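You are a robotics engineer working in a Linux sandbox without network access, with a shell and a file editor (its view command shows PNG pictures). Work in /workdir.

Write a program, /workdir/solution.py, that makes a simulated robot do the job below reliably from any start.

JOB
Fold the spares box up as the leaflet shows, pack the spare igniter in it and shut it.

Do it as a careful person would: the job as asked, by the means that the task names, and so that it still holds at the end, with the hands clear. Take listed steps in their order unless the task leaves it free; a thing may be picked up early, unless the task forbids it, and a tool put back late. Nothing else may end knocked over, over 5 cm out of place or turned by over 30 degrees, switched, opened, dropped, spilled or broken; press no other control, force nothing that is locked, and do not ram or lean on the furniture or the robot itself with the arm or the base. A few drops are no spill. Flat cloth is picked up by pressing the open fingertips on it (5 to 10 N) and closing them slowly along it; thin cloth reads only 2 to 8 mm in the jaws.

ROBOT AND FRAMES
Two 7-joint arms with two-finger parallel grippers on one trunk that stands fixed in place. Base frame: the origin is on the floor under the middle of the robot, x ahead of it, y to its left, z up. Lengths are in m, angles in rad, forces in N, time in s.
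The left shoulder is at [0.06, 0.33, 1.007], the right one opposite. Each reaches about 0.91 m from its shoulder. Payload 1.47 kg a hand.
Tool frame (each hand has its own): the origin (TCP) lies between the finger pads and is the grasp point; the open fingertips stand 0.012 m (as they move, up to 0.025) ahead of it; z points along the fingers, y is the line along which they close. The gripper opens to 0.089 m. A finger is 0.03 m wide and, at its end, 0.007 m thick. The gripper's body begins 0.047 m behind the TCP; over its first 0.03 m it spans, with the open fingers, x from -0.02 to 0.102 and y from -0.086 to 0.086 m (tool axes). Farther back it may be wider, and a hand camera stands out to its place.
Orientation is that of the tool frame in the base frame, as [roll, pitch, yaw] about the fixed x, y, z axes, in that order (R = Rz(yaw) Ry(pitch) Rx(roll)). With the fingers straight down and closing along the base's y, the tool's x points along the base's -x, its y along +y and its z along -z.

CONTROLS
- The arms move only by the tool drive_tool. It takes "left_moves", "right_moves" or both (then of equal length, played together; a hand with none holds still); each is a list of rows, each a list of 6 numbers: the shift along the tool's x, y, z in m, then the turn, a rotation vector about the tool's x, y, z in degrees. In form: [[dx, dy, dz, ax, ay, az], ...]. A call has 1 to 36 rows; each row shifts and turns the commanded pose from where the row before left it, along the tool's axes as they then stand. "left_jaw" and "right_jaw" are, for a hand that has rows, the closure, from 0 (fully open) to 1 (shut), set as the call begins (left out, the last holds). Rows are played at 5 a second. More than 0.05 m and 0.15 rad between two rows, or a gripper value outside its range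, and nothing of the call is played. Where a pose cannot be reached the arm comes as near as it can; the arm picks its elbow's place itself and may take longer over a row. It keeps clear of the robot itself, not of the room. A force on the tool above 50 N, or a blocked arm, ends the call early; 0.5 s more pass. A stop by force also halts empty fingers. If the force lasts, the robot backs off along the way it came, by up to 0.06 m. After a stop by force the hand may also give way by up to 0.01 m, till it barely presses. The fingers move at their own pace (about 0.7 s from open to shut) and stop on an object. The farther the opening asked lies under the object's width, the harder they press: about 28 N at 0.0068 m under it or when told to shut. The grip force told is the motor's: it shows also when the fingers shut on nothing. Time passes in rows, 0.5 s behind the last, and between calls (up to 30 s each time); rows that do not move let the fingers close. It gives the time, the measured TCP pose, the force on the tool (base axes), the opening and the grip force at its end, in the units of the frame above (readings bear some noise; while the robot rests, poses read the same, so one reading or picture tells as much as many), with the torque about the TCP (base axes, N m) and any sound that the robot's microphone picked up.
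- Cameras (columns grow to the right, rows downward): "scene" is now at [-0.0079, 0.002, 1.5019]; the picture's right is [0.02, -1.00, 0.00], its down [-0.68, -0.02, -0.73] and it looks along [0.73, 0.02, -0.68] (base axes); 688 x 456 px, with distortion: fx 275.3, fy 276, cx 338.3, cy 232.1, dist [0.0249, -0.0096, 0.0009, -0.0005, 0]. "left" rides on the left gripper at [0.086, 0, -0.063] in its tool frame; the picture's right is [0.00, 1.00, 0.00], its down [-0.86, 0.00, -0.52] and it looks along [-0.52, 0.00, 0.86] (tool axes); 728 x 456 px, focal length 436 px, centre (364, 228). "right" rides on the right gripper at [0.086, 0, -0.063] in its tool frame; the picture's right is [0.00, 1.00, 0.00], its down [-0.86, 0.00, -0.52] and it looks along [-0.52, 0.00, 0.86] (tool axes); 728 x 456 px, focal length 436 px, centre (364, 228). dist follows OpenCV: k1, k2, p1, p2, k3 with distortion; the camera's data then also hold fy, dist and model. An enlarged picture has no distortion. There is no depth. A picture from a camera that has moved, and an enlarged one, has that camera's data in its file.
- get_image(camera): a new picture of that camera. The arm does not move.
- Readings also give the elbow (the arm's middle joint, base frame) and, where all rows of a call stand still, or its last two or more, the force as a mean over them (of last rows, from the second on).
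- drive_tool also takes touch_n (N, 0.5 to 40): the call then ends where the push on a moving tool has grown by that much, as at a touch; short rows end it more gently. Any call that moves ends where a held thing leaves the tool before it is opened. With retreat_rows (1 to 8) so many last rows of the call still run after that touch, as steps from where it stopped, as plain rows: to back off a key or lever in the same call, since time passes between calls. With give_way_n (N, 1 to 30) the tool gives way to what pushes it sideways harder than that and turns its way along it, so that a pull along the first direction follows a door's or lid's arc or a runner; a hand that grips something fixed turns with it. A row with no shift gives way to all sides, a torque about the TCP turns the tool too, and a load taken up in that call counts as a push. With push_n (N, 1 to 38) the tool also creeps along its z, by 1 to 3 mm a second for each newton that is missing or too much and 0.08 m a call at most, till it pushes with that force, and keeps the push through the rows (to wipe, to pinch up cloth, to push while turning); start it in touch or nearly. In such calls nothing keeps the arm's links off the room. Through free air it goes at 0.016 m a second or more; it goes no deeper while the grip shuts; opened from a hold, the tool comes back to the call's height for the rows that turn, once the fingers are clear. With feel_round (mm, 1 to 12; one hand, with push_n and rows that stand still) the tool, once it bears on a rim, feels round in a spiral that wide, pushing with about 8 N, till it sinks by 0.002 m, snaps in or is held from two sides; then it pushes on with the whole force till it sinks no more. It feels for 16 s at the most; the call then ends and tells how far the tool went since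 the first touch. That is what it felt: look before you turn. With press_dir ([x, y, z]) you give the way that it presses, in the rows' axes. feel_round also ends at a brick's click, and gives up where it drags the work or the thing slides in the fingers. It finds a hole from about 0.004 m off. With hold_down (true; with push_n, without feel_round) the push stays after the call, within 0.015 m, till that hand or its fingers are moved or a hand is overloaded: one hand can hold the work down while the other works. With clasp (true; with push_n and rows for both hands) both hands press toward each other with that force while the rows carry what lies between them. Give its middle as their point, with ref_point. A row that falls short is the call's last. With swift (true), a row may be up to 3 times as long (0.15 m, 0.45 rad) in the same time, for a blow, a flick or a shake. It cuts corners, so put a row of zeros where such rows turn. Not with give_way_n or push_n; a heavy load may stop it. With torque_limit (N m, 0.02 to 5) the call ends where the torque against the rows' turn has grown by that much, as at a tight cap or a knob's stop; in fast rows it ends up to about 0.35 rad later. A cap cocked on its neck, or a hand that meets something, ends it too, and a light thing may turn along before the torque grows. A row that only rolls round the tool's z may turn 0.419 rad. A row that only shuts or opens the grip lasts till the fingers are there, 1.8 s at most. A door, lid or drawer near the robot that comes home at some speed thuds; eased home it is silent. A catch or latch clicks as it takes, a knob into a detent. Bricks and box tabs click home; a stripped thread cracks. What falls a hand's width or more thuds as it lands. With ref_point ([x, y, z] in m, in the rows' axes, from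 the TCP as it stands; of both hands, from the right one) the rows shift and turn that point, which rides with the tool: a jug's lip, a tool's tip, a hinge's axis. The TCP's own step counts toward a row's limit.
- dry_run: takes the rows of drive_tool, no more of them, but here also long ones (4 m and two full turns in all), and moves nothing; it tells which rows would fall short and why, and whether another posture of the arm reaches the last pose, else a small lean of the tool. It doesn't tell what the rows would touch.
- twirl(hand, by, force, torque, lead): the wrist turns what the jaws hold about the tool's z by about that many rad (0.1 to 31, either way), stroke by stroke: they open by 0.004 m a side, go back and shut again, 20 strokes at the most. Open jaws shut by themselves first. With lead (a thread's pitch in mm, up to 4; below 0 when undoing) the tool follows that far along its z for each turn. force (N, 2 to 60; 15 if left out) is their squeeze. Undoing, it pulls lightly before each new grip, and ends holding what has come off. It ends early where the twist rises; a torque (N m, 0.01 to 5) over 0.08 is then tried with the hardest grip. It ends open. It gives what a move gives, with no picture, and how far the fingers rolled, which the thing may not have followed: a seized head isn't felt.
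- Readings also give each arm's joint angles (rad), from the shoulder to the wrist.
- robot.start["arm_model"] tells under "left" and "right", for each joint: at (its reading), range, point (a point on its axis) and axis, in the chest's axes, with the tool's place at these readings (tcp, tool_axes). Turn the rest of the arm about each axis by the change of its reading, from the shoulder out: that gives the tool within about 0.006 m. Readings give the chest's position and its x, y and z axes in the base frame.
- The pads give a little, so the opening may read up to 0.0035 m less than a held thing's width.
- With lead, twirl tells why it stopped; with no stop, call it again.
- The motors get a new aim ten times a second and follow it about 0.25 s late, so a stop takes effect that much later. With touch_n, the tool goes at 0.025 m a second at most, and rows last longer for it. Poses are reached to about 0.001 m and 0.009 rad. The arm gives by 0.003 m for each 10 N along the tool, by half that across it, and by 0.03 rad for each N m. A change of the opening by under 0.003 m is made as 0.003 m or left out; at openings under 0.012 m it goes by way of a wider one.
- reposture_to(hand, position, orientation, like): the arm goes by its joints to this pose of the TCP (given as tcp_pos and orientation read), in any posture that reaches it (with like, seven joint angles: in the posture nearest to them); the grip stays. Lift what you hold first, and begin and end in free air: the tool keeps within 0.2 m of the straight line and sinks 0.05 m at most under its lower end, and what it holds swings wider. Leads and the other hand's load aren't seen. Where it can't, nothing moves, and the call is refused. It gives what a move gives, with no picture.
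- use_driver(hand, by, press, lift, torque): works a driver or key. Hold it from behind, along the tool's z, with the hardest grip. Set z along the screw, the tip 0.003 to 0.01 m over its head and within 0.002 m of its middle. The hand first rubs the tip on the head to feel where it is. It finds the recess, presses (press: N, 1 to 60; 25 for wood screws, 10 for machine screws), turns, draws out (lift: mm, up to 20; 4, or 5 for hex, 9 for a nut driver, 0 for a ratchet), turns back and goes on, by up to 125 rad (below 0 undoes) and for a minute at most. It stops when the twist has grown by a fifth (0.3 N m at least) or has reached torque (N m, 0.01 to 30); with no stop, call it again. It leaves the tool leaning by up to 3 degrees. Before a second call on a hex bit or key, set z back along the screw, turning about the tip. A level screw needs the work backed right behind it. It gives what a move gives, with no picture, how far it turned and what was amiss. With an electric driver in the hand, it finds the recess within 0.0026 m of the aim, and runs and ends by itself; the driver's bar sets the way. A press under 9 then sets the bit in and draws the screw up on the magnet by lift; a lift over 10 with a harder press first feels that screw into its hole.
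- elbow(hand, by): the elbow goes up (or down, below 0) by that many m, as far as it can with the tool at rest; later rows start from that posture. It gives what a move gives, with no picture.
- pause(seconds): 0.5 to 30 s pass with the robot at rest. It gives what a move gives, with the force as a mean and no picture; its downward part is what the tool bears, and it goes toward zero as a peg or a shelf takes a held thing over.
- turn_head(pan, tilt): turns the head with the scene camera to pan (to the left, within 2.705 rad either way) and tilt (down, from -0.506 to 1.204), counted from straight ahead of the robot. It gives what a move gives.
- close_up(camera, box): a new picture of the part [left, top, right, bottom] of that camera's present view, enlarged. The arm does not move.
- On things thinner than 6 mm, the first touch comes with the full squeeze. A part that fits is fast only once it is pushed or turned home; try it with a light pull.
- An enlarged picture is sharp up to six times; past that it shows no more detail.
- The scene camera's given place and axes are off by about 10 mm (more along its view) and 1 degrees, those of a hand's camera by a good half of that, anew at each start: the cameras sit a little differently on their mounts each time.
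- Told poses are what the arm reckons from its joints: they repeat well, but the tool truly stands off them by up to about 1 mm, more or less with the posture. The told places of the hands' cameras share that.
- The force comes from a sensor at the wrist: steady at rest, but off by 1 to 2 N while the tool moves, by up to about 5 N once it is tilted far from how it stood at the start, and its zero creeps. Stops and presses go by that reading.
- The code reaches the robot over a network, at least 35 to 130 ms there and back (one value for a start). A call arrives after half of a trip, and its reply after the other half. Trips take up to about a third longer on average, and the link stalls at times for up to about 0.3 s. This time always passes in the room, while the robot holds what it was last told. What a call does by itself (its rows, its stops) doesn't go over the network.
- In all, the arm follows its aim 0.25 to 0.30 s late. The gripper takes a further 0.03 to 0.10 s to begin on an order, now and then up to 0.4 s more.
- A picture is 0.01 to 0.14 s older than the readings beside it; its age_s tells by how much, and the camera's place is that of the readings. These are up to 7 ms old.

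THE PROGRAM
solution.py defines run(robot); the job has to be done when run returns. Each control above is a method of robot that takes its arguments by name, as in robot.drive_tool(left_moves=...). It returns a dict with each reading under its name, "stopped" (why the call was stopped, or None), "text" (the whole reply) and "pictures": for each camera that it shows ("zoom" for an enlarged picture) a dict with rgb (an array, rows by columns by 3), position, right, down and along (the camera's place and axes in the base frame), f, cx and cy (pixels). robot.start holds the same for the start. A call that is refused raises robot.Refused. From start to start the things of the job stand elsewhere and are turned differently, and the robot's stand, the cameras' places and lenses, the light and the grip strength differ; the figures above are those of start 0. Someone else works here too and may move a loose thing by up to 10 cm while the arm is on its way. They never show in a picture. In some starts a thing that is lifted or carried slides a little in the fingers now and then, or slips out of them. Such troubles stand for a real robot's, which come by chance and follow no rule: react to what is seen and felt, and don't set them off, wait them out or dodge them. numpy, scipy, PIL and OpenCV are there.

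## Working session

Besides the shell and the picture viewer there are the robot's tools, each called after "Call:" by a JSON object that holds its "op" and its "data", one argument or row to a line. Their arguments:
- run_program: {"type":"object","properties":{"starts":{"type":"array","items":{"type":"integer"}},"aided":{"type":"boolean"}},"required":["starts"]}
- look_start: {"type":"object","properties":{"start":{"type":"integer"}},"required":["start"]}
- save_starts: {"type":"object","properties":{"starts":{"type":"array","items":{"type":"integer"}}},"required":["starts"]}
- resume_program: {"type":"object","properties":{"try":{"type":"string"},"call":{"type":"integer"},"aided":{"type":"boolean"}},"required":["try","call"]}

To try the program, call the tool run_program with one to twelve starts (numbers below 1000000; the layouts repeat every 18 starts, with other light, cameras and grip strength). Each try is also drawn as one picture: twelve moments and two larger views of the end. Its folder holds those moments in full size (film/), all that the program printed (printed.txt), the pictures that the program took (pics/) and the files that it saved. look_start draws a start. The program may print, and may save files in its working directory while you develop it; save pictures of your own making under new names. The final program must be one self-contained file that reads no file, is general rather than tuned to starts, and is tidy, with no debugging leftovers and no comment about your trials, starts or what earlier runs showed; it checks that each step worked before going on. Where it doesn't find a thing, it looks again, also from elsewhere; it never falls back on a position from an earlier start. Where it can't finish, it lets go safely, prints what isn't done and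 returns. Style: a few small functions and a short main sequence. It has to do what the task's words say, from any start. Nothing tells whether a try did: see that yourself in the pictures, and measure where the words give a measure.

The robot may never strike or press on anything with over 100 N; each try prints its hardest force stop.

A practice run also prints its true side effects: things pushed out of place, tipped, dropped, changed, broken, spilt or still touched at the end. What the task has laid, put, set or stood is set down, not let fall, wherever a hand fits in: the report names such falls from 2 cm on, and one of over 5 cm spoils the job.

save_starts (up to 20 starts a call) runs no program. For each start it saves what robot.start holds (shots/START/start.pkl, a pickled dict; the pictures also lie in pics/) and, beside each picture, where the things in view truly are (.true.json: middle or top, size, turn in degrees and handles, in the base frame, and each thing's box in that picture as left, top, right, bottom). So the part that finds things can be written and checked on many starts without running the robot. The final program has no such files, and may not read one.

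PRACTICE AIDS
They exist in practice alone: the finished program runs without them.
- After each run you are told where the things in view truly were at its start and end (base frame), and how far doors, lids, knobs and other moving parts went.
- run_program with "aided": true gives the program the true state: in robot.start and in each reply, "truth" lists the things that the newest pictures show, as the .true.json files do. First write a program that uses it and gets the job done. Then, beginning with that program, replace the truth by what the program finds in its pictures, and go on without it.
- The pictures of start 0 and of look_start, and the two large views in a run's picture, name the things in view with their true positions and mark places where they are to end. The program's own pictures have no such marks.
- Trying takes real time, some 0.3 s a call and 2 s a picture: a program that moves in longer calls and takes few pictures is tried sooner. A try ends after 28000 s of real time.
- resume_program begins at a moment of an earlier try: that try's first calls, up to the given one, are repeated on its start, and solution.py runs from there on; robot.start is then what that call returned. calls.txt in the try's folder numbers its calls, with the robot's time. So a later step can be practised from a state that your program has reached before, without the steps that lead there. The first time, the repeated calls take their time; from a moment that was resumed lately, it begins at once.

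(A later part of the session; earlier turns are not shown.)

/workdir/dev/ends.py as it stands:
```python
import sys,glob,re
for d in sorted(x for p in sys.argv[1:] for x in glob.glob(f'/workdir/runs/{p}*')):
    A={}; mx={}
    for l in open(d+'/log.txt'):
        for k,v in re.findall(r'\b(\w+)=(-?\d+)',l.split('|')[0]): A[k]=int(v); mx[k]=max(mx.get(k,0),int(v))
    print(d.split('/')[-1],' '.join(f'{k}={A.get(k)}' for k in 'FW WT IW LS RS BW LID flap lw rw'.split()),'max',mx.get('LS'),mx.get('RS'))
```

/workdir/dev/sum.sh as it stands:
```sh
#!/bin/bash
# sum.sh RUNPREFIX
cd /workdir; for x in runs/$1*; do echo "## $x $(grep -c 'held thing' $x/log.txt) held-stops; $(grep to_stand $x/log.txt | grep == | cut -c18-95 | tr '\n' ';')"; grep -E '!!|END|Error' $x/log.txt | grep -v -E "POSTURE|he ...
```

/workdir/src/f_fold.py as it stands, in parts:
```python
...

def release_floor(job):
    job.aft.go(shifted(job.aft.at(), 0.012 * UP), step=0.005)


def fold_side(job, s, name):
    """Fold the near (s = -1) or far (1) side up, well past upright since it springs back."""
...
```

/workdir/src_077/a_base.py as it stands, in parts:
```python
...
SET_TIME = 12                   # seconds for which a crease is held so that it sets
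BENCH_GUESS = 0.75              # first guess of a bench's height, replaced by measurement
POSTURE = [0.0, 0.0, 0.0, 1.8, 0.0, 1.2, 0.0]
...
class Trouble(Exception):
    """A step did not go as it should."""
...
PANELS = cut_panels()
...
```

```bash
cd /workdir; grep -vE '^    \. ' runs/078_start2037/log.txt | sed -n '/== get_ready/,/== fold_ear(-1, 1)/p' | cut -c1-130; sed -n '/^def locate_box/,/^def /p;/^def search_box/,/^def /p;/^def fit_outline/,/^def /p' src/b_vision.py; for d in runs/07[78]*; do echo -n "${d:14}: "; sed -n '/== get_ready/,/== roll_front/p' $d/log.txt | grep 'fit q' | sed "s/   fit q //; s/{'[a-z ]*'://; s/}//" | paste -sd'|' | tr -d '\n' | cut -c1-150; done;  for d in runs/078*; do grep -B3 -A1 'fit q 0.6' $d/log.txt | cut -c1-100; done
```

```text
== get_ready() call 97 t 186 err [-1.4 -0.3 -0.5] -0.3 [432.6 -28.3 740.3] q
   fit q 0.96 
   look 99 err [-1.4  0.5 -0.5] -0.2 off [ 4.  -2.9] -0.1
   fit q 0.67 {'near side': 86}
   fit q 0.66 {'near side': 86}
   fit q 0.82 {'near side': 60}
   look 138 err [-0.5  1.4  0.5] -0.1 off [ 4.9 -2.9] 0.8
  !!POSTURE 139 arrive:639 fore [-0.7 -1.2  1.3  2.5  1.1  1.3  1.5]
   fit q 0.90 
   look 140 err [-1.1  1.   0.5] 0.0 off [ 4.3 -2.5] 0.8
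   fit q 0.64 {'near side': 86}
   fit q 0.64 {'near side': 86}
   fit q 0.74 {'near side': 85}
   look 166 err [-1.1  0.9  0.5] -0.0 off [ 2.4 -2.3] 0.8
== fold_side(-1, 'near side') call 166 t 324 err [-1.1  0.9  0.5] -0.0 [430.9 -28.1 740.3] q
   fit q 0.80 
   look 168 err [-1.5  0.6  0.5] -0.0 off [ 1.9 -2. ] 0.8
   fit q 0.81 {'far side': 85}
   look 204 err [-3.1  1.6 -0.5] 0.1 off [-0.7 -3. ] -0.3
== fold_side(1, 'far side') call 204 t 399 err [-3.1  1.6 -0.5] 0.1 [427.9 -27.4 740.3] q
   fit q 0.81 
   look 206 err [-3.3  1.6 -0.5] 0.3 off [-0.9 -3. ] -0.5
   fit q 0.85 {'near back ear': 87}
   look 217 err [-2.9  0.8 -0.5] 0.3 off [-3.4 -3.2] -0.5
== fold_ear(-1, 1) call 217 t 436 err [-2.9  0.8 -0.5] 0.3 [425.1 -27.2 740.3] q
def fit_outline(views, faces_of, spread):
    """The changes, each about as large as its spread, that lay a model on the card in all views."""
    change = np.zeros(len(spread))
    for tolerance in (8, 4, 2, 1.5):
        rims = [view.rim(faces) for view, faces in zip(views, faces_of(change * spread))]

        def errors(change):
            miss = np.hstack([sample(view.outside, view.cells(np.vstack(faces)[rim]))
                              for view, faces, rim in zip(views, faces_of(change * spread), rims)])
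            return np.r_[np.sign(miss) * tolerance * np.sqrt(np.log1p((miss / tolerance) ** 2)), 3 * change]

        change = optimize.least_squares(errors, change, ftol=1e-4, max_nfev=20).x
    return change * spread


def search_box(view, box, angles, turns):
def search_box(view, box, angles, turns):
    """The box's rough place anywhere on the map, trying it turned by each of turns."""
    def coarse(mask):
        return cv2.resize(mask.astype("f4"), None, fx=0.25, fy=0.25, interpolation=cv2.INTER_AREA)

    evidence = coarse(view.card) - coarse(view.mat)
    found = []
    for turn in turns:
        trial = nudged(box, 0, 0, turn)
        shape = coarse(view.shape(box_faces(trial, angles)))
        left, top, width, height = cv2.boundingRect((shape > 0).astype("u1"))
        score = cv2.filter2D(evidence, -1, shape[top:top + height, left:left + width],
                             anchor=(0, 0), borderType=cv2.BORDER_CONSTANT)
        row, column = np.unravel_index(score.argmax(), score.shape)
        found.append((score.max(), shifted(trial, [0.004 * (row - top), 0.004 * (column - left), 0])))
    return max(found, key=lambda entry: entry[0])[1]


def fit_box(view, box, angles, rise=0.0):
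def locate_box(view, box, angles, creases):
    """Like fit_box, but it measures the named creases afresh and finds a box that was moved."""
    fits = []
    for searching in (False, True):
        start = search_box(view, box, angles, range(-40, 41, 4)) if searching else box
        fit = fit_box(view, start, angles)
        if creases:
            fit = fit_box(view, fit[0], measure_creases(view, fit[0], angles, creases))
        fits.append(fit)
        if fit[2] > 0.8:
            break
    return max(fits, key=lambda fit: fit[2])
2008: 0.92 |0.77  86|0.75 |0.78  85|0.77 |0.78  87|0.78 |0.84  86|0.87 |0.95  87|0.88 |0.97  86|0.96 |0.98  87, 'top': 90, 'inner': 90
2018: 0.94 |0.85  86|0.84 |0.78  86|0.72 |0.79  87|0.82 |0.84  84|0.89 |0.97  87|0.90 |0.96  85|0.97 |0.97  90, 'top': 90, 'inner': 90
2019: 0.96 |0.86  85|0.88 |0.81  86|0.80 |0.85  87|0.83 |0.86  84|0.83 |0.98  87|0.92 |1.00  85|0.99 |0.99  89, 'top': 90, 'inner': 90
2020: 0.92 |0.86  86|0.88 |0.79  87|0.80 |0.84  87|0.81 |0.81  86|0.84 |0.96  87|0.87 |0.92  84|0.92 |0.95  89, 'top': 90, 'inner': 90
2021: 0.96 |0.86  85|0.87 |0.84  87|0.82 |0.86  87|0.80 |0.84  85|0.83 |0.95  87|0.90 |0.97  84|0.97 |0.98  89, 'top': 90, 'inner': 90
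2023: 0.96 |0.86  85|0.85 |0.79  86|0.83 |0.86  87|0.85 |0.89  85|0.89 |0.96  87|0.93 |0.97  84|0.96 |0.97  90, 'top': 90, 'inner': 90
2024: 0.97 |0.85  86|0.87 |0.78  87|0.79 |0.87  87|0.78 |0.87  86|0.88 |0.98  87|0.90 |0.97  85|0.97 |0.98  89, 'top': 90, 'inner': 90
2025: 0.95 |0.86  86|0.88 |0.77  88|0.79 |0.84  87|0.82 |0.85  86|0.86 |0.89  87|0.91 |0.97  84|0.96 |0.97  89, 'top': 89, 'inner': 90
2026: 0.85 |0.80  86|0.79 |0.77  85|0.73 |0.74  87|0.77 |0.82  85|0.86 |0.98  87|0.90 |0.97  85|0.94 |0.99  87, 'top': 90, 'inner': 90
2028: 0.95 |0.85  85|0.87 |0.80  86|0.78 |0.80  87|0.81 |0.85  84|0.83 |0.97  87|0.90 |0.97  85|0.97 |0.96  89, 'top': 90, 'inner': 90
2029: 0.92 |0.85  87|0.90 |0.78  87|0.72 |0.80  87|0.81 |0.83  83|0.82 |0.89  87|0.90 |0.98  85|0.97 |0.98  89, 'top': 90, 'inner': 90
2030: 0.94 |0.88  85|0.88 |0.78  87|0.82 |0.87  87|0.84 |0.87  84|0.89 |0.98  87|0.91 |0.97  85|0.96 |0.98  90, 'top': 90, 'inner': 90
2031: 0.94 |0.81  85|0.84 |0.80  86|0.76 |0.81  87|0.84 |0.87  86|0.83 |0.94  87|0.91 |0.97  85|0.96 |0.99  90, 'top': 90, 'inner': 90
2032: 0.94 |0.87  86|0.90 |0.83  85|0.80 |0.82  87|0.82 |0.84  86|0.89 |0.94  87|0.87 |0.97  82|0.96 |0.98  87, 'top': 90, 'inner': 90
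2033: 0.94 |0.86  86|0.88 |0.78  87|0.81 |0.85  87|0.82 |0.83  86|0.82 |0.93  87|0.91 |0.96  85|0.92 |0.96  90, 'top': 90, 'inner': 90
2035: 0.98 |0.88  86|0.88 |0.77  87|0.71 |0.80  87|0.80 |0.84  86|0.81 |0.96  87|0.89 |0.97  83|0.95 |0.98  89, 'top': 90, 'inner': 90
2036: 0.94 |0.84  85|0.85 |0.79  86|0.73 |0.80  87|0.80 |0.85  85|0.85 |0.93  87|0.90 |0.96  86|0.96 |0.98  90, 'top': 90, 'inner': 90
2037: 0.96 |0.67  86|0.66  86|0.82  60|0.90 |0.64  86|0.64  86|0.74  85|0.80 |0.81  85|0.81 |0.85  87|0.80 |0.84  85|0.80 |0.99  87|0.89 |0.96  83|0.99 |1.0
    . 131 fold_side:992 F [ 0.4 -0.3  0.3] A [ 3.9 -0.1 20.4] o 88.8 0.0 rbe=-13 rfe=-13 RS=87 | [-0
    . 132 release_floor:961 F [ 0.4 -0.4  0.3] A [-0.5 -0.2 -0.4] o 88.8 0.0  | [-0.9 -1.   1.6  2.4
    . 133 leave:629 F [ 0.6 -0.5  0.1] A [-0.4  0.1 -0.4] o 88.8 0.0  | [-0.8 -1.   1.3  2.5  1.2  1
   fit q 0.67 {'near side': 86}
   fit q 0.66 {'near side': 86}
    . 136 go_home:633 F [ 0.4 -0.2  0.2] A [-0.2 -0.2  0. ] o 88.8 0.0  | [-0.8 -1.   1.1  2.4  1.1 
--
    . 159 fold_side:992 F [ 0.4 -0.1  0.1] A [ 0.8  1.  21.8] o 88.8 0.0 rbe=-21 rfe=-21 RS=89 | [-0
    . 160 release_floor:961 F [ 0.4 -0.1  0. ] A [-0.4  0.2 -0.4] o 88.8 0.0  | [-0.9 -1.   1.6  2.4
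    . 161 leave:629 F [ 0.4 -0.2  0. ] A [-0.3  0.  -0.5] o 88.8 0.0  | [-0.8 -1.   1.3  2.5  1.2  1
   fit q 0.64 {'near side': 86}
   fit q 0.64 {'near side': 86}
    . 164 go_home:633 F [ 0.6 -0.3  0. ] A [-0.5  0.  -0.3] o 88.8 0.0  | [-0.7 -1.   1.1  2.4  1.  
```

```bash
cd /workdir; sed -n '/^def measure_creases/,/^def /p' src/b_vision.py; python3 - <<'E'
s=open('src/f_fold.py').read()
s=s.replace('''    release_floor(job)
    if not felt:
        raise Trouble(f"the {name} slipped off the finger")
''','''    release_floor(job)
    if not felt:
        raise Trouble(f"the {name} slipped off the finger")
    job.angles.update({ear: SPLAY for ear, panel in PANELS.items() if panel[0] == name})
''')
open('src/f_fold.py','w').write(s)
s=open('src/a_base.py').read()
s=s.replace('''BENCH_GUESS =''','''SPLAY = -12                     # an ear's angle once its side has been folded well past upright
BENCH_GUESS =''')
open('src/a_base.py','w').write(s)
E
dev/mk.sh dev
```

```text
def measure_creases(view, box, angles, creases):
    """The angles at which the named creases cover the card best, staying near those expected."""
    found = dict(angles)
    for name in 2 * creases:
        found[name] = max(np.r_[0:140:10, angles[name]], key=lambda angle: (
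            view.agreement(box_faces(box, {**found, name: angle})) - 8 * abs(angle - angles[name])))
    return found


def locate_box(view, box, angles, creases):
1463 solution.py
```

Call:
{"op": "run_program", "data": {
  "starts": [2037,2026,2039,2040,2041,2042],
  "aided": true
}}

```text
start 2037: the program ran to its end; ended at 891 s after 408 calls; force stops 0; side effects: none; picture: runs/079_start2037/film.png
truly, at the start (base frame, m): spares box middle [0.478, 0.163, 0.741], turned -164.0 degrees; spare igniter middle [0.663, -0.305, 0.756], turned -169.0 degrees; spares box inside top [0.478, 0.162, 0.743], turned -164.0 degrees; spares box front wall middle [0.453, 0.251, 0.741], turned to -0.0 degrees (shut 90.0, open 0.0); spares box wall top middle [0.445, 0.277, 0.741], turned to -0.0 degrees (shut 90.0, open 0.0); spares box inner wall middle [0.437, 0.303, 0.741], turned to 0.0 degrees (shut 90.0, open 0.0); spares box left front ear middle [0.558, 0.283, 0.741], turned to -0.0 degrees (shut 90.0, open 0.0); spares box left side middle [0.584, 0.194, 0.741], turned to 0.0 degrees (shut 90.0, open 0.0); spares box right front ear middle [0.346, 0.221, 0.741], turned to -0.0 degrees (shut 90.0, open 0.0); spares box right side middle [0.372, 0.132, 0.741], turned to 0.0 degrees (shut 90.0, open 0.0); spares box back wall middle [0.503, 0.076, 0.741], turned to -0.0 degrees (shut 90.0, open 0.0); spares box left back ear middle [0.609, 0.108, 0.741], turned to 0.0 degrees (shut 90.0, open 0.0); spares box right back ear middle [0.397, 0.046, 0.741], turned to 0.0 degrees (shut 90.0, open 0.0); spares box lid middle [0.527, -0.006, 0.741], turned to -0.0 degrees (shut 90.0, open 0.0); spares box left lid wing middle [0.624, 0.019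, 0.741], turned to 0.0 degrees (shut 90.0, open 0.0); scrap tray middle [0.62, -0.9, 0.757], turned -90.0 degrees
truly, at the end (base frame, m): spares box middle [0.432, -0.028, 0.741], turned 179.0 degrees; spare igniter middle [0.431, -0.027, 0.759], turned 178.0 degrees
truly, parts that move: spares box front wall turns from 90 (shut) to 0 (open) degrees: -0 at the start, -0 to 90.6 on the way, 89.4 at the end; spares box wall top turns from 90 (shut) to 0 (open) degrees: -0 at the start, -0.1 to 98.3 on the way, 87.8 at the end; spares box inner wall turns from 90 (shut) to 0 (open) degrees: 0 at the start, -1.4 to 108.9 on the way, 91.3 at the end; spares box left front ear turns from 90 (shut) to 0 (open) degrees: -0 at the start, -25.5 to 144.6 on the way, 89.6 at the end; spares box left side turns from 90 (shut) to 0 (open) degrees: 0 at the start, 0 to 145.3 on the way, 89.2 at the end; spares box right front ear turns from 90 (shut) to 0 (open) degrees: -0 at the start, -25.7 to 143.4 on the way, 89.6 at the end; spares box right side turns from 90 (shut) to 0 (open) degrees: 0 at the start, 0 to 145.3 on the way, 89.2 at the end; spares box back wall turns from 90 (shut) to 0 (open) degrees: -0 at the start, -0.2 to 90.5 on the way, 87.4 at the end

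start 2026: the program ran to its end; ended at 851 s after 408 calls; force stops 0; side effects: none; picture: runs/079_start2026/film.png
truly, at the start (base frame, m): spares box middle [0.597, 0.236, 0.741], turned -177.0 degrees; spare igniter middle [0.487, -0.064, 0.756], turned 72.0 degrees; spares box inside top [0.597, 0.234, 0.743], turned -177.0 degrees; spares box right side middle [0.486, 0.23, 0.741], turned to 0.0 degrees (shut 90.0, open 0.0); spares box right front ear middle [0.482, 0.323, 0.741], turned to -0.0 degrees (shut 90.0, open 0.0); spares box right lid wing middle [0.505, 0.052, 0.741], turned to 0.0 degrees (shut 90.0, open 0.0); spares box right back ear middle [0.491, 0.14, 0.741], turned to 0.0 degrees (shut 90.0, open 0.0); spares box lid flap middle [0.609, -0.021, 0.741], turned to 0.0 degrees (shut 90.0, open 0.0); spares box front wall middle [0.593, 0.326, 0.741], turned to -0.0 degrees (shut 90.0, open 0.0); spares box wall top middle [0.591, 0.354, 0.741], turned to -0.0 degrees (shut 90.0, open 0.0); spares box lid middle [0.605, 0.059, 0.741], turned to -0.0 degrees (shut 90.0, open 0.0); spares box back wall middle [0.601, 0.145, 0.741], turned to -0.0 degrees (shut 90.0, open 0.0); spares box inner wall middle [0.59, 0.381, 0.741], turned to 0.0 degrees (shut 90.0, open 0.0)
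truly, at the end (base frame, m): spares box middle [0.434, -0.012, 0.741], turned -178.0 degrees; spare igniter middle [0.438, -0.01, 0.759], turned -178.0 degrees; scrap tray middle [0.62, -0.7, 0.757], turned -90.0 degrees
truly, parts that move: spares box right side turns from 90 (shut) to 0 (open) degrees: 0 at the start, 0 to 143.8 on the way, 89.3 at the end; spares box right front ear turns from 90 (shut) to 0 (open) degrees: -0 at the start, -21.5 to 145.1 on the way, 89.6 at the end; spares box right lid wing turns from 90 (shut) to 0 (open) degrees: 0 at the start, 0 to 155.8 on the way, 92 at the end; spares box right back ear turns from 90 (shut) to 0 (open) degrees: 0 at the start, -21.5 to 144.9 on the way, 89.4 at the end; spares box lid flap turns from 90 (shut) to 0 (open) degrees: 0 at the start, -0.4 to 103.5 on the way, 86.4 at the end; spares box front wall turns from 90 (shut) to 0 (open) degrees: -0 at the start, -0.1 to 90.8 on the way, 89.4 at the end; spares box wall top turns from 90 (shut) to 0 (open) degrees: -0 at the start, -0.1 to 98.2 on the way, 88 at the end; spares box lid turns from 90 (shut) to 0 (open) degrees: -0 at the start, -0.4 to 93.3 on the way, 93.3 at the end

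start 2039: the program ran to its end; ended at 884 s after 428 calls; force stops 0; side effects: none; picture: runs/079_start2039/film.png
truly, at the start (base frame, m): spares box middle [0.609, 0.18, 0.741], turned 39.0 degrees; spare igniter middle [0.657, -0.078, 0.756], turned 35.0 degrees; spares box inside top [0.608, 0.181, 0.743], turned 39.0 degrees; spares box left lid wing middle [0.418, 0.255, 0.741], turned to 0.0 degrees (shut 90.0, open 0.0); spares box left front ear middle [0.582, 0.038, 0.741], turned to -0.0 degrees (shut 90.0, open 0.0); spares box left back ear middle [0.466, 0.179, 0.741], turned to 0.0 degrees (shut 90.0, open 0.0); spares box lid middle [0.497, 0.316, 0.741], turned to -0.0 degrees (shut 90.0, open 0.0); spares box lid flap middle [0.446, 0.378, 0.741], turned to 0.0 degrees (shut 90.0, open 0.0); spares box left side middle [0.523, 0.109, 0.741], turned to 0.0 degrees (shut 90.0, open 0.0); spares box back wall middle [0.551, 0.25, 0.741], turned to -0.0 degrees (shut 90.0, open 0.0); spares box right lid wing middle [0.572, 0.381, 0.741], turned to 0.0 degrees (shut 90.0, open 0.0); spares box inner wall middle [0.701, 0.068, 0.741], turned to -0.0 degrees (shut 90.0, open 0.0); spares box wall top middle [0.684, 0.088, 0.741], turned to -0.0 degrees (shut 90.0, open 0.0); spares box right back ear middle [0.637, 0.319, 0.741], turned to 0.0 degrees (shut 90.0, open 0.0); spares box front wall middle [0.667, 0.109, 0.741], turned to -0.0 degrees (shut 90.0, open 0.0); spares box right side middle [0.694, 0.25, 0.741], turned to 0.0 degrees (shut 90.0, open 0.0)
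truly, at the end (base frame, m): spares box middle [0.478, 0.026, 0.741], turned -2.0 degrees
truly, parts that move: spares box left lid wing turns from 90 (shut) to 0 (open) degrees: 0 at the start, 0 to 148.6 on the way, 88.2 at the end; spares box left front ear turns from 90 (shut) to 0 (open) degrees: -0 at the start, -27.9 to 143.9 on the way, 89.6 at the end; spares box left back ear turns from 90 (shut) to 0 (open) degrees: 0 at the start, -27.9 to 144.8 on the way, 89.4 at the end; spares box lid turns from 90 (shut) to 0 (open) degrees: -0 at the start, -0.3 to 92.5 on the way, 92.5 at the end; spares box lid flap turns from 90 (shut) to 0 (open) degrees: 0 at the start, 0 to 104.9 on the way, 87.1 at the end; spares box left side turns from 90 (shut) to 0 (open) degrees: 0 at the start, 0 to 146.5 on the way, 89.6 at the end; spares box back wall turns from 90 (shut) to 0 (open) degrees: -0 at the start, -0.1 to 90.5 on the way, 87.3 at the end; spares box right lid wing turns from 90 (shut) to 0 (open) degrees: 0 at the start, 0 to 158.2 on the way, 92.8 at the end

start 2040: the program ran to its end; ended at 801 s after 384 calls; force stops 0; side effects: none; picture: runs/079_start2040/film.png
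truly, at the start (base frame, m): spares box middle [0.509, 0.024, 0.741], turned -22.0 degrees; spare igniter middle [0.65, -0.214, 0.756], turned -124.0 degrees; spares box inside top [0.509, 0.025, 0.743], turned -22.0 degrees; spares box left back ear middle [0.44, 0.149, 0.741], turned to 0.0 degrees (shut 90.0, open 0.0); spares box left side middle [0.406, 0.066, 0.741], turned to -0.0 degrees (shut 90.0, open 0.0); spares box left lid wing middle [0.484, 0.227, 0.741], turned to 0.0 degrees (shut 90.0, open 0.0); spares box back wall middle [0.543, 0.108, 0.741], turned to -0.0 degrees (shut 90.0, open 0.0); spares box lid middle [0.575, 0.187, 0.741], turned to -0.0 degrees (shut 90.0, open 0.0); spares box left front ear middle [0.371, -0.02, 0.741], turned to -0.0 degrees (shut 90.0, open 0.0); spares box lid flap middle [0.606, 0.262, 0.741], turned to 0.0 degrees (shut 90.0, open 0.0); spares box inner wall middle [0.454, -0.111, 0.741], turned to 0.0 degrees (shut 90.0, open 0.0); spares box front wall middle [0.474, -0.06, 0.741], turned to -0.0 degrees (shut 90.0, open 0.0); spares box right back ear middle [0.645, 0.066, 0.741], turned to 0.0 degrees (shut 90.0, open 0.0); spares box wall top middle [0.464, -0.086, 0.741], turned to -0.0 degrees (shut 90.0, open 0.0); spares box right lid wing middle [0.669, 0.152, 0.741], turned to 0.0 degrees (shut 90.0, open 0.0); spares box right side middle [0.611, -0.018, 0.741], turned to 0.0 degrees (shut 90.0, open 0.0)
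truly, at the end (base frame, m): spares box middle [0.477, 0.027, 0.741], turned -2.0 degrees; spares box inside top [0.477, 0.028, 0.743], turned -2.0 degrees
truly, parts that move: spares box left back ear turns from 90 (shut) to 0 (open) degrees: 0 at the start, -22.7 to 144.1 on the way, 89.4 at the end; spares box left side turns from 90 (shut) to 0 (open) degrees: -0 at the start, -0 to 144.2 on the way, 89.2 at the end; spares box left lid wing turns from 90 (shut) to 0 (open) degrees: 0 at the start, 0 to 156.3 on the way, 92.5 at the end; spares box back wall turns from 90 (shut) to 0 (open) degrees: -0 at the start, -0.1 to 90.5 on the way, 87.3 at the end; spares box lid turns from 90 (shut) to 0 (open) degrees: -0 at the start, -0.3 to 92.3 on the way, 92.3 at the end; spares box left front ear turns from 90 (shut) to 0 (open) degrees: -0 at the start, -22.7 to 144.2 on the way, 89.6 at the end; spares box lid flap turns from 90 (shut) to 0 (open) degrees: 0 at the start, -1.2 to 104.6 on the way, 87.3 at the end; spares box inner wall turns from 90 (shut) to 0 (open) degrees: 0 at the start, -1.3 to 109.5 on the way, 90.3 at the end

start 2041: the program ran to its end; ended at 832 s after 397 calls; force stops 0; side effects: none; picture: runs/079_start2041/film.png
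truly, at the start (base frame, m): spares box middle [0.625, 0.215, 0.741], turned -1.0 degrees; spare igniter middle [0.646, -0.096, 0.756], turned -153.0 degrees; spares box inside top [0.625, 0.217, 0.743], turned -1.0 degrees; spares box left side middle [0.515, 0.217, 0.741], turned to 0.0 degrees (shut 90.0, open 0.0); spares box left back ear middle [0.516, 0.307, 0.741], turned to 0.0 degrees (shut 90.0, open 0.0); spares box left front ear middle [0.513, 0.124, 0.741], turned to -0.0 degrees (shut 90.0, open 0.0); spares box left lid wing middle [0.529, 0.396, 0.741], turned to 0.0 degrees (shut 90.0, open 0.0); spares box back wall middle [0.627, 0.306, 0.741], turned to -0.0 degrees (shut 90.0, open 0.0); spares box front wall middle [0.624, 0.124, 0.741], turned to -0.0 degrees (shut 90.0, open 0.0); spares box wall top middle [0.623, 0.097, 0.741], turned to -0.0 degrees (shut 90.0, open 0.0); spares box inner wall middle [0.623, 0.07, 0.741], turned to 0.0 degrees (shut 90.0, open 0.0); spares box lid middle [0.628, 0.391, 0.741], turned to -0.0 degrees (shut 90.0, open 0.0); scrap tray middle [0.67, -0.75, 0.757], turned -90.0 degrees
truly, at the end (base frame, m): spares box middle [0.481, 0.03, 0.741], turned 0.0 degrees
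truly, parts that move: spares box left side turns from 90 (shut) to 0 (open) degrees: 0 at the start, 0 to 144.2 on the way, 89.3 at the end; spares box left back ear turns from 90 (shut) to 0 (open) degrees: 0 at the start, -22.8 to 145.4 on the way, 89.4 at the end; spares box left front ear turns from 90 (shut) to 0 (open) degrees: -0 at the start, -22.8 to 143.1 on the way, 89.6 at the end; spares box left lid wing turns from 90 (shut) to 0 (open) degrees: 0 at the start, 0 to 156.5 on the way, 92.6 at the end; spares box back wall turns from 90 (shut) to 0 (open) degrees: -0 at the start, -0.1 to 90.5 on the way, 87.4 at the end; spares box front wall turns from 90 (shut) to 0 (open) degrees: -0 at the start, -0 to 90.7 on the way, 89.4 at the end; spares box wall top turns from 90 (shut) to 0 (open) degrees: -0 at the start, -0.1 to 98.3 on the way, 89.1 at the end; spares box inner wall turns from 90 (shut) to 0 (open) degrees: 0 at the start, -0.8 to 108.8 on the way, 90 at the end

start 2042: the program ran to its end; ended at 794 s after 374 calls; force stops 0; side effects: none; picture: runs/079_start2042/film.png
truly, at the start (base frame, m): spares box middle [0.561, 0.11, 0.741], turned 14.0 degrees; spare igniter middle [0.523, -0.232, 0.756], turned -156.0 degrees; spares box inside top [0.56, 0.111, 0.743], turned 14.0 degrees; spares box left back ear middle [0.432, 0.171, 0.741], turned to 0.0 degrees (shut 90.0, open 0.0); spares box left side middle [0.453, 0.083, 0.741], turned to 0.0 degrees (shut 90.0, open 0.0); spares box back wall middle [0.539, 0.198, 0.741], turned to -0.0 degrees (shut 90.0, open 0.0); spares box left lid wing middle [0.421, 0.26, 0.741], turned to 0.0 degrees (shut 90.0, open 0.0); spares box left front ear middle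 [0.475, -0.006, 0.741], turned to -0.0 degrees (shut 90.0, open 0.0); spares box lid middle [0.519, 0.281, 0.741], turned to -0.0 degrees (shut 90.0, open 0.0); spares box front wall middle [0.582, 0.022, 0.741], turned to -0.0 degrees (shut 90.0, open 0.0); spares box wall top middle [0.589, -0.005, 0.741], turned to -0.0 degrees (shut 90.0, open 0.0); spares box right back ear middle [0.646, 0.224, 0.741], turned to 0.0 degrees (shut 90.0, open 0.0); spares box lid flap middle [0.499, 0.36, 0.741], turned to 0.0 degrees (shut 90.0, open 0.0); spares box right side middle [0.668, 0.136, 0.741], turned to 0.0 degrees (shut 90.0, open 0.0); spares box inner wall middle [0.595, -0.031, 0.741], turned to 0.0 degrees (shut 90.0, open 0.0); spares box right lid wing middle [0.615, 0.308, 0.741], turned to 0.0 degrees (shut 90.0, open 0.0)
truly, at the end (base frame, m): spares box middle [0.473, 0.023, 0.741], turned -1.0 degrees; spares box inside top [0.473, 0.025, 0.743], turned -1.0 degrees
truly, parts that move: spares box left back ear turns from 90 (shut) to 0 (open) degrees: 0 at the start, -22.9 to 146 on the way, 89.4 at the end; spares box left side turns from 90 (shut) to 0 (open) degrees: 0 at the start, 0 to 144.3 on the way, 89.2 at the end; spares box back wall turns from 90 (shut) to 0 (open) degrees: -0 at the start, -0 to 90.5 on the way, 87.3 at the end; spares box left lid wing turns from 90 (shut) to 0 (open) degrees: 0 at the start, 0 to 149.3 on the way, 88.5 at the end; spares box left front ear turns from 90 (shut) to 0 (open) degrees: -0 at the start, -22.9 to 143.1 on the way, 89.6 at the end; spares box lid turns from 90 (shut) to 0 (open) degrees: -0 at the start, -0.3 to 92.7 on the way, 92.7 at the end; spares box front wall turns from 90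 (shut) to 0 (open) degrees: -0 at the start, -0 to 90.7 on the way, 89.4 at the end; spares box wall top turns from 90 (shut) to 0 (open) degrees: -0 at the start, -0.1 to 98.4 on the way, 88 at the end
```

```bash
cd /workdir; cat > dev/fits.sh <<'E'
cd /workdir; for d in runs/$1*; do echo -n "${d:14}: "; sed -n '/== get_ready/,$p' $d/log.txt | grep 'fit q' | awk '{printf "%s ", substr($3,3)}'; echo; done
E
chmod +x dev/fits.sh; dev/sum.sh 079 '|OFF'; dev/fits.sh 079; python3 dev/ends.py 079
```

```text
## runs/079_start2026 1 held-stops; call 111 t 198 err [ 1.6  1.8 -0.7] 0.3 [433.6 -15.2 740.1] q;
END 408 
## runs/079_start2037 2 held-stops; call 109 t 206 err [-0.8  0.4 -0.5] -0.4 [430.2 -29.6 740.3] q;call 336 t 697 err [-2.9  2.3  0.5] -0.4 [428.1 -29.7 740.3] q;
END 408 
## runs/079_start2039 2 held-stops; call 129 t 230 err [-1.6 -2.  -0.4] -0.6 [482.4  30.  740.4] q;
END 428 
## runs/079_start2040 1 held-stops; call 97 t 170 err [ 1.2  0.9 -0.4] -0.2 [483.2  29.9 740.4] q;
END 384 
## runs/079_start2041 2 held-stops; call 98 t 179 err [ 0.3  1.4 -0.3] -0.2 [484.3  31.4 740.5] q;
END 397 
## runs/079_start2042 0 held-stops; call 84 t 149 err [-0.5 -2.1 -0.3] 0.5 [481.5  30.9 740.5] q;
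END 374 
2026: 82 91 89 92 85 95 93 93 95 96 94 94 95 98 98 98 99 99 99 98 98 98 98 98 99 98 
2037: 91 82 87 96 96 99 95 94 99 98 96 97 99 00 00 99 96 97 96 96 96 97 97 97 97 97 98 98 
2039: 93 98 96 96 98 99 96 98 99 97 98 98 98 99 00 99 99 96 96 95 96 96 96 97 97 98 
2040: 94 96 96 96 96 95 99 98 98 98 98 97 98 99 98 97 97 96 97 98 96 97 97 97 98 98 
2041: 91 95 95 97 99 98 98 96 97 97 96 97 98 98 98 97 96 95 94 91 94 94 94 95 95 96 
2042: 94 98 96 96 94 94 97 98 96 97 97 97 97 99 98 97 98 94 94 97 95 96 95 96 97 98 
079_start2026 FW=89 WT=88 IW=91 LS=90 RS=89 BW=87 LID=93 flap=87 lw=90 rw=93 max 147 144
079_start2037 FW=89 WT=88 IW=91 LS=89 RS=89 BW=87 LID=92 flap=87 lw=96 rw=88 max 145 144
079_start2039 FW=90 WT=89 IW=90 LS=90 RS=90 BW=87 LID=92 flap=87 lw=89 rw=94 max 145 147
079_start2040 FW=89 WT=90 IW=90 LS=89 RS=89 BW=87 LID=92 flap=87 lw=92 rw=91 max 143 146
079_start2041 FW=89 WT=89 IW=90 LS=90 RS=89 BW=87 LID=92 flap=87 lw=94 rw=92 max 143 147
079_start2042 FW=89 WT=88 IW=91 LS=90 RS=90 BW=87 LID=92 flap=87 lw=89 rw=91 max 144 146
```

```bash
cd /workdir; cp -r src src_079; dev/mk.sh final; awk 'length>110{print FILENAME": "FNR": "length}' solution.py; grep -nE 'truth|open\(|\bL\(|print\(|#' solution.py | cut -c1-130; python3 -m pyflakes solution.py 2>&1 | head; sed -n 1,132p src/b_vision.py
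```

```text
1346 solution.py
15:CARD = 0.003                    # thickness of the card
16:WALL = 0.051                    # height of the folded walls
17:HALF_WIDTH = 0.0865             # from the floor's middle to a side's crease
18:HALF_DEPTH = 0.0665             # and to the front or back wall's crease
19:IGNITER_HEIGHT = 0.026          # of its body
20:OPEN = 0.0888                   # widest opening of the jaws
21:SHUT_TIP = 0.025                # from the grasp point to the shut fingertips
22:REACH = 0.70                    # from a shoulder to an upright hand, seen from above
23:HOVER = 0.14                    # hands travel this high over the bench
24:SET_TIME = 12                   # seconds for which a crease is held so that it sets
25:SPLAY = -12                     # an ear's angle once its side has been folded well past upright
26:BENCH_GUESS = 0.75              # first guess of a bench's height, replaced by measurement
35:# ---------------------------------------------------------------- geometry
98:# ---------------------------------------------------------------- the blank
163:# ---------------------------------------------------------------- seeing
392:# ---------------------------------------------------------------- choosing places
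437:# ---------------------------------------------------------------- the robot
694:# ---------------------------------------------------------------- getting ready
919:# ---------------------------------------------------------------- folding
1270:# ---------------------------------------------------------------- the job
1340:        print(f"Stopped because {trouble}. Not done: {'; '.join(step[0] for step in steps)}.")
1346:        print(f"The hands could not be taken away because {trouble}.")
python3.13: No module named pyflakes


# ---------------------------------------------------------------- seeing

MAP_CORNER = np.array([0.1, -0.8])
MAP_CELLS = (1000, 1600)


def to_cells(places):
    return (np.asarray(places)[..., :2] - MAP_CORNER) * 1000


def to_places(cells):
    return np.asarray(cells) / 1000 + MAP_CORNER


def morph(mask, operation, size):
    return cv2.morphologyEx(mask.astype("u1"), operation, np.ones((size, size), "u1")) > 0


def depth_in(mask):
    return cv2.distanceTransform(mask.astype("u1"), cv2.DIST_L2, cv2.DIST_MASK_PRECISE)


def sample(image, cells):
    return ndimage.map_coordinates(image, np.transpose(cells), float, order=1, mode="nearest")


def camera_of(picture):
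    return pose(picture["position"], np.c_[picture["right"], picture["down"], picture["along"]])


def card_in(red, green, blue):
    """What is brown, leaving out paler things that only a warm light makes so."""
    brown = (red > 0.97 * green) & (red > 1.2 * blue + 3)
    warmth = red / (blue + 1)
    return brown & (warmth > 0.81 * np.percentile(np.append(warmth[brown], 1), 75))


class View:
    """A picture laid flat on the bench as a map of 1 mm cells, sorted by colour."""

    def __init__(self, picture, level, correction=np.eye(4)):
        self.camera = camera = correction @ camera_of(picture)
        self.eye, self.level = camera[:3, 3], level
        lens = np.array([[picture["f"], 0, picture["cx"]], [0, picture["f"], picture["cy"]], [0, 0, 1]])
        grid = np.c_[[0, 0.001, 0], [0.001, 0, 0], np.r_[MAP_CORNER, level] - self.eye]
        flat = cv2.warpPerspective(picture["rgb"], lens @ camera[:3, :3].T @ grid, MAP_CELLS[::-1],
                                   flags=cv2.INTER_LINEAR | cv2.WARP_INVERSE_MAP)
        red, green, blue = cv2.split(cv2.GaussianBlur(flat.astype("f4"), (0, 0), 1))
        self.card = morph(card_in(red, green, blue), cv2.MORPH_CLOSE, 7)
        self.mat = morph((green > 1.38 * red + 2) & (green > 1.05 * blue), cv2.MORPH_OPEN, 5) & ~self.card
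        self.blue = (blue > 1.12 * green + 3) & (blue > 1.3 * red)
        other = morph(~self.card & ~self.mat, cv2.MORPH_OPEN, 5)
        self.plain = ~morph(other, cv2.MORPH_DILATE, 7)
        self.outside = cv2.GaussianBlur(depth_in(~self.card) - depth_in(~self.mat), (0, 0), 1.2)

    def cells(self, points):
        """Where points in space show on the map."""
        rays = points - self.eye
        return to_cells(self.eye + rays * (self.level - self.eye[2]) / rays[..., 2:])

    def point(self, cell, height):
        """The point at that height over the bench that shows in a cell."""
        ray = np.r_[to_places(cell), self.level] - self.eye
        return self.eye + ray * (1 + height / ray[2])

    def shape(self, faces):
        mask = np.zeros(MAP_CELLS, "u1")
        for face in faces:
            cv2.fillPoly(mask, [np.round(self.cells(face)[:, ::-1] * 16).astype("i4")], 1, shift=4)
        return morph(mask, cv2.MORPH_CLOSE, 7)

    def rim(self, faces):
        """Which of the faces' points lie on their outline and are not hidden."""
        edge = ~morph(self.shape(faces), cv2.MORPH_ERODE, 3) & self.plain
        cells = np.clip(np.round(self.cells(np.vstack(faces))), 0, np.array(MAP_CELLS) - 1).astype(int)
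        return edge[cells[:, 0], cells[:, 1]]

    def agreement(self, faces):
        """Card less mat under the faces, in square mm."""
        shape = self.shape(faces)
        return np.count_nonzero(shape & self.card) - np.count_nonzero(shape & self.mat)

    def misses(self, faces):
        """How far (mm) the faces' outline lies from the card's, point by point."""
        return sample(self.outside, self.cells(np.vstack(faces)[self.rim(faces)]))


def fit_outline(views, faces_of, spread):
    """The changes, each about as large as its spread, that lay a model on the card in all views."""
    change = np.zeros(len(spread))
    for tolerance in (8, 4, 2, 1.5):
        rims = [view.rim(faces) for view, faces in zip(views, faces_of(change * spread))]

        def errors(change):
            miss = np.hstack([sample(view.outside, view.cells(np.vstack(faces)[rim]))
                              for view, faces, rim in zip(views, faces_of(change * spread), rims)])
            return np.r_[np.sign(miss) * tolerance * np.sqrt(np.log1p((miss / tolerance) ** 2)), 3 * change]

        change = optimize.least_squares(errors, change, ftol=1e-4, max_nfev=20).x
    return change * spread


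def search_box(view, box, angles, turns):
    """The box's rough place anywhere on the map, trying it turned by each of turns."""
    def coarse(mask):
        return cv2.resize(mask.astype("f4"), None, fx=0.25, fy=0.25, interpolation=cv2.INTER_AREA)

    evidence = coarse(view.card) - coarse(view.mat)
    found = []
    for turn in turns:
        trial = nudged(box, 0, 0, turn)
        shape = coarse(view.shape(box_faces(trial, angles)))
        left, top, width, height = cv2.boundingRect((shape > 0).astype("u1"))
        score = cv2.filter2D(evidence, -1, shape[top:top + height, left:left + width],
                             anchor=(0, 0), borderType=cv2.BORDER_CONSTANT)
        row, column = np.unravel_index(score.argmax(), score.shape)
        found.append((score.max(), shifted(trial, [0.004 * (row - top), 0.004 * (column - left), 0])))
    return max(found, key=lambda entry: entry[0])[1]


def fit_box(view, box, angles, rise=0.0):
    """The box's place and the angles of its bent creases, refined, and the share of outline that fits."""
    names = [name for name in angles if angles[name]]

    def state(change):
        bent = {name: angles[name] + by for name, by in zip(names, change[4:])}
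        return nudged(box, *change[:4]), {**angles, **bent}

    spread = np.r_[0.02, 0.02, 5, rise, [6] * len(names)]
    box, angles = state(fit_outline([view], lambda change: [box_faces(*state(change))], spread))
```

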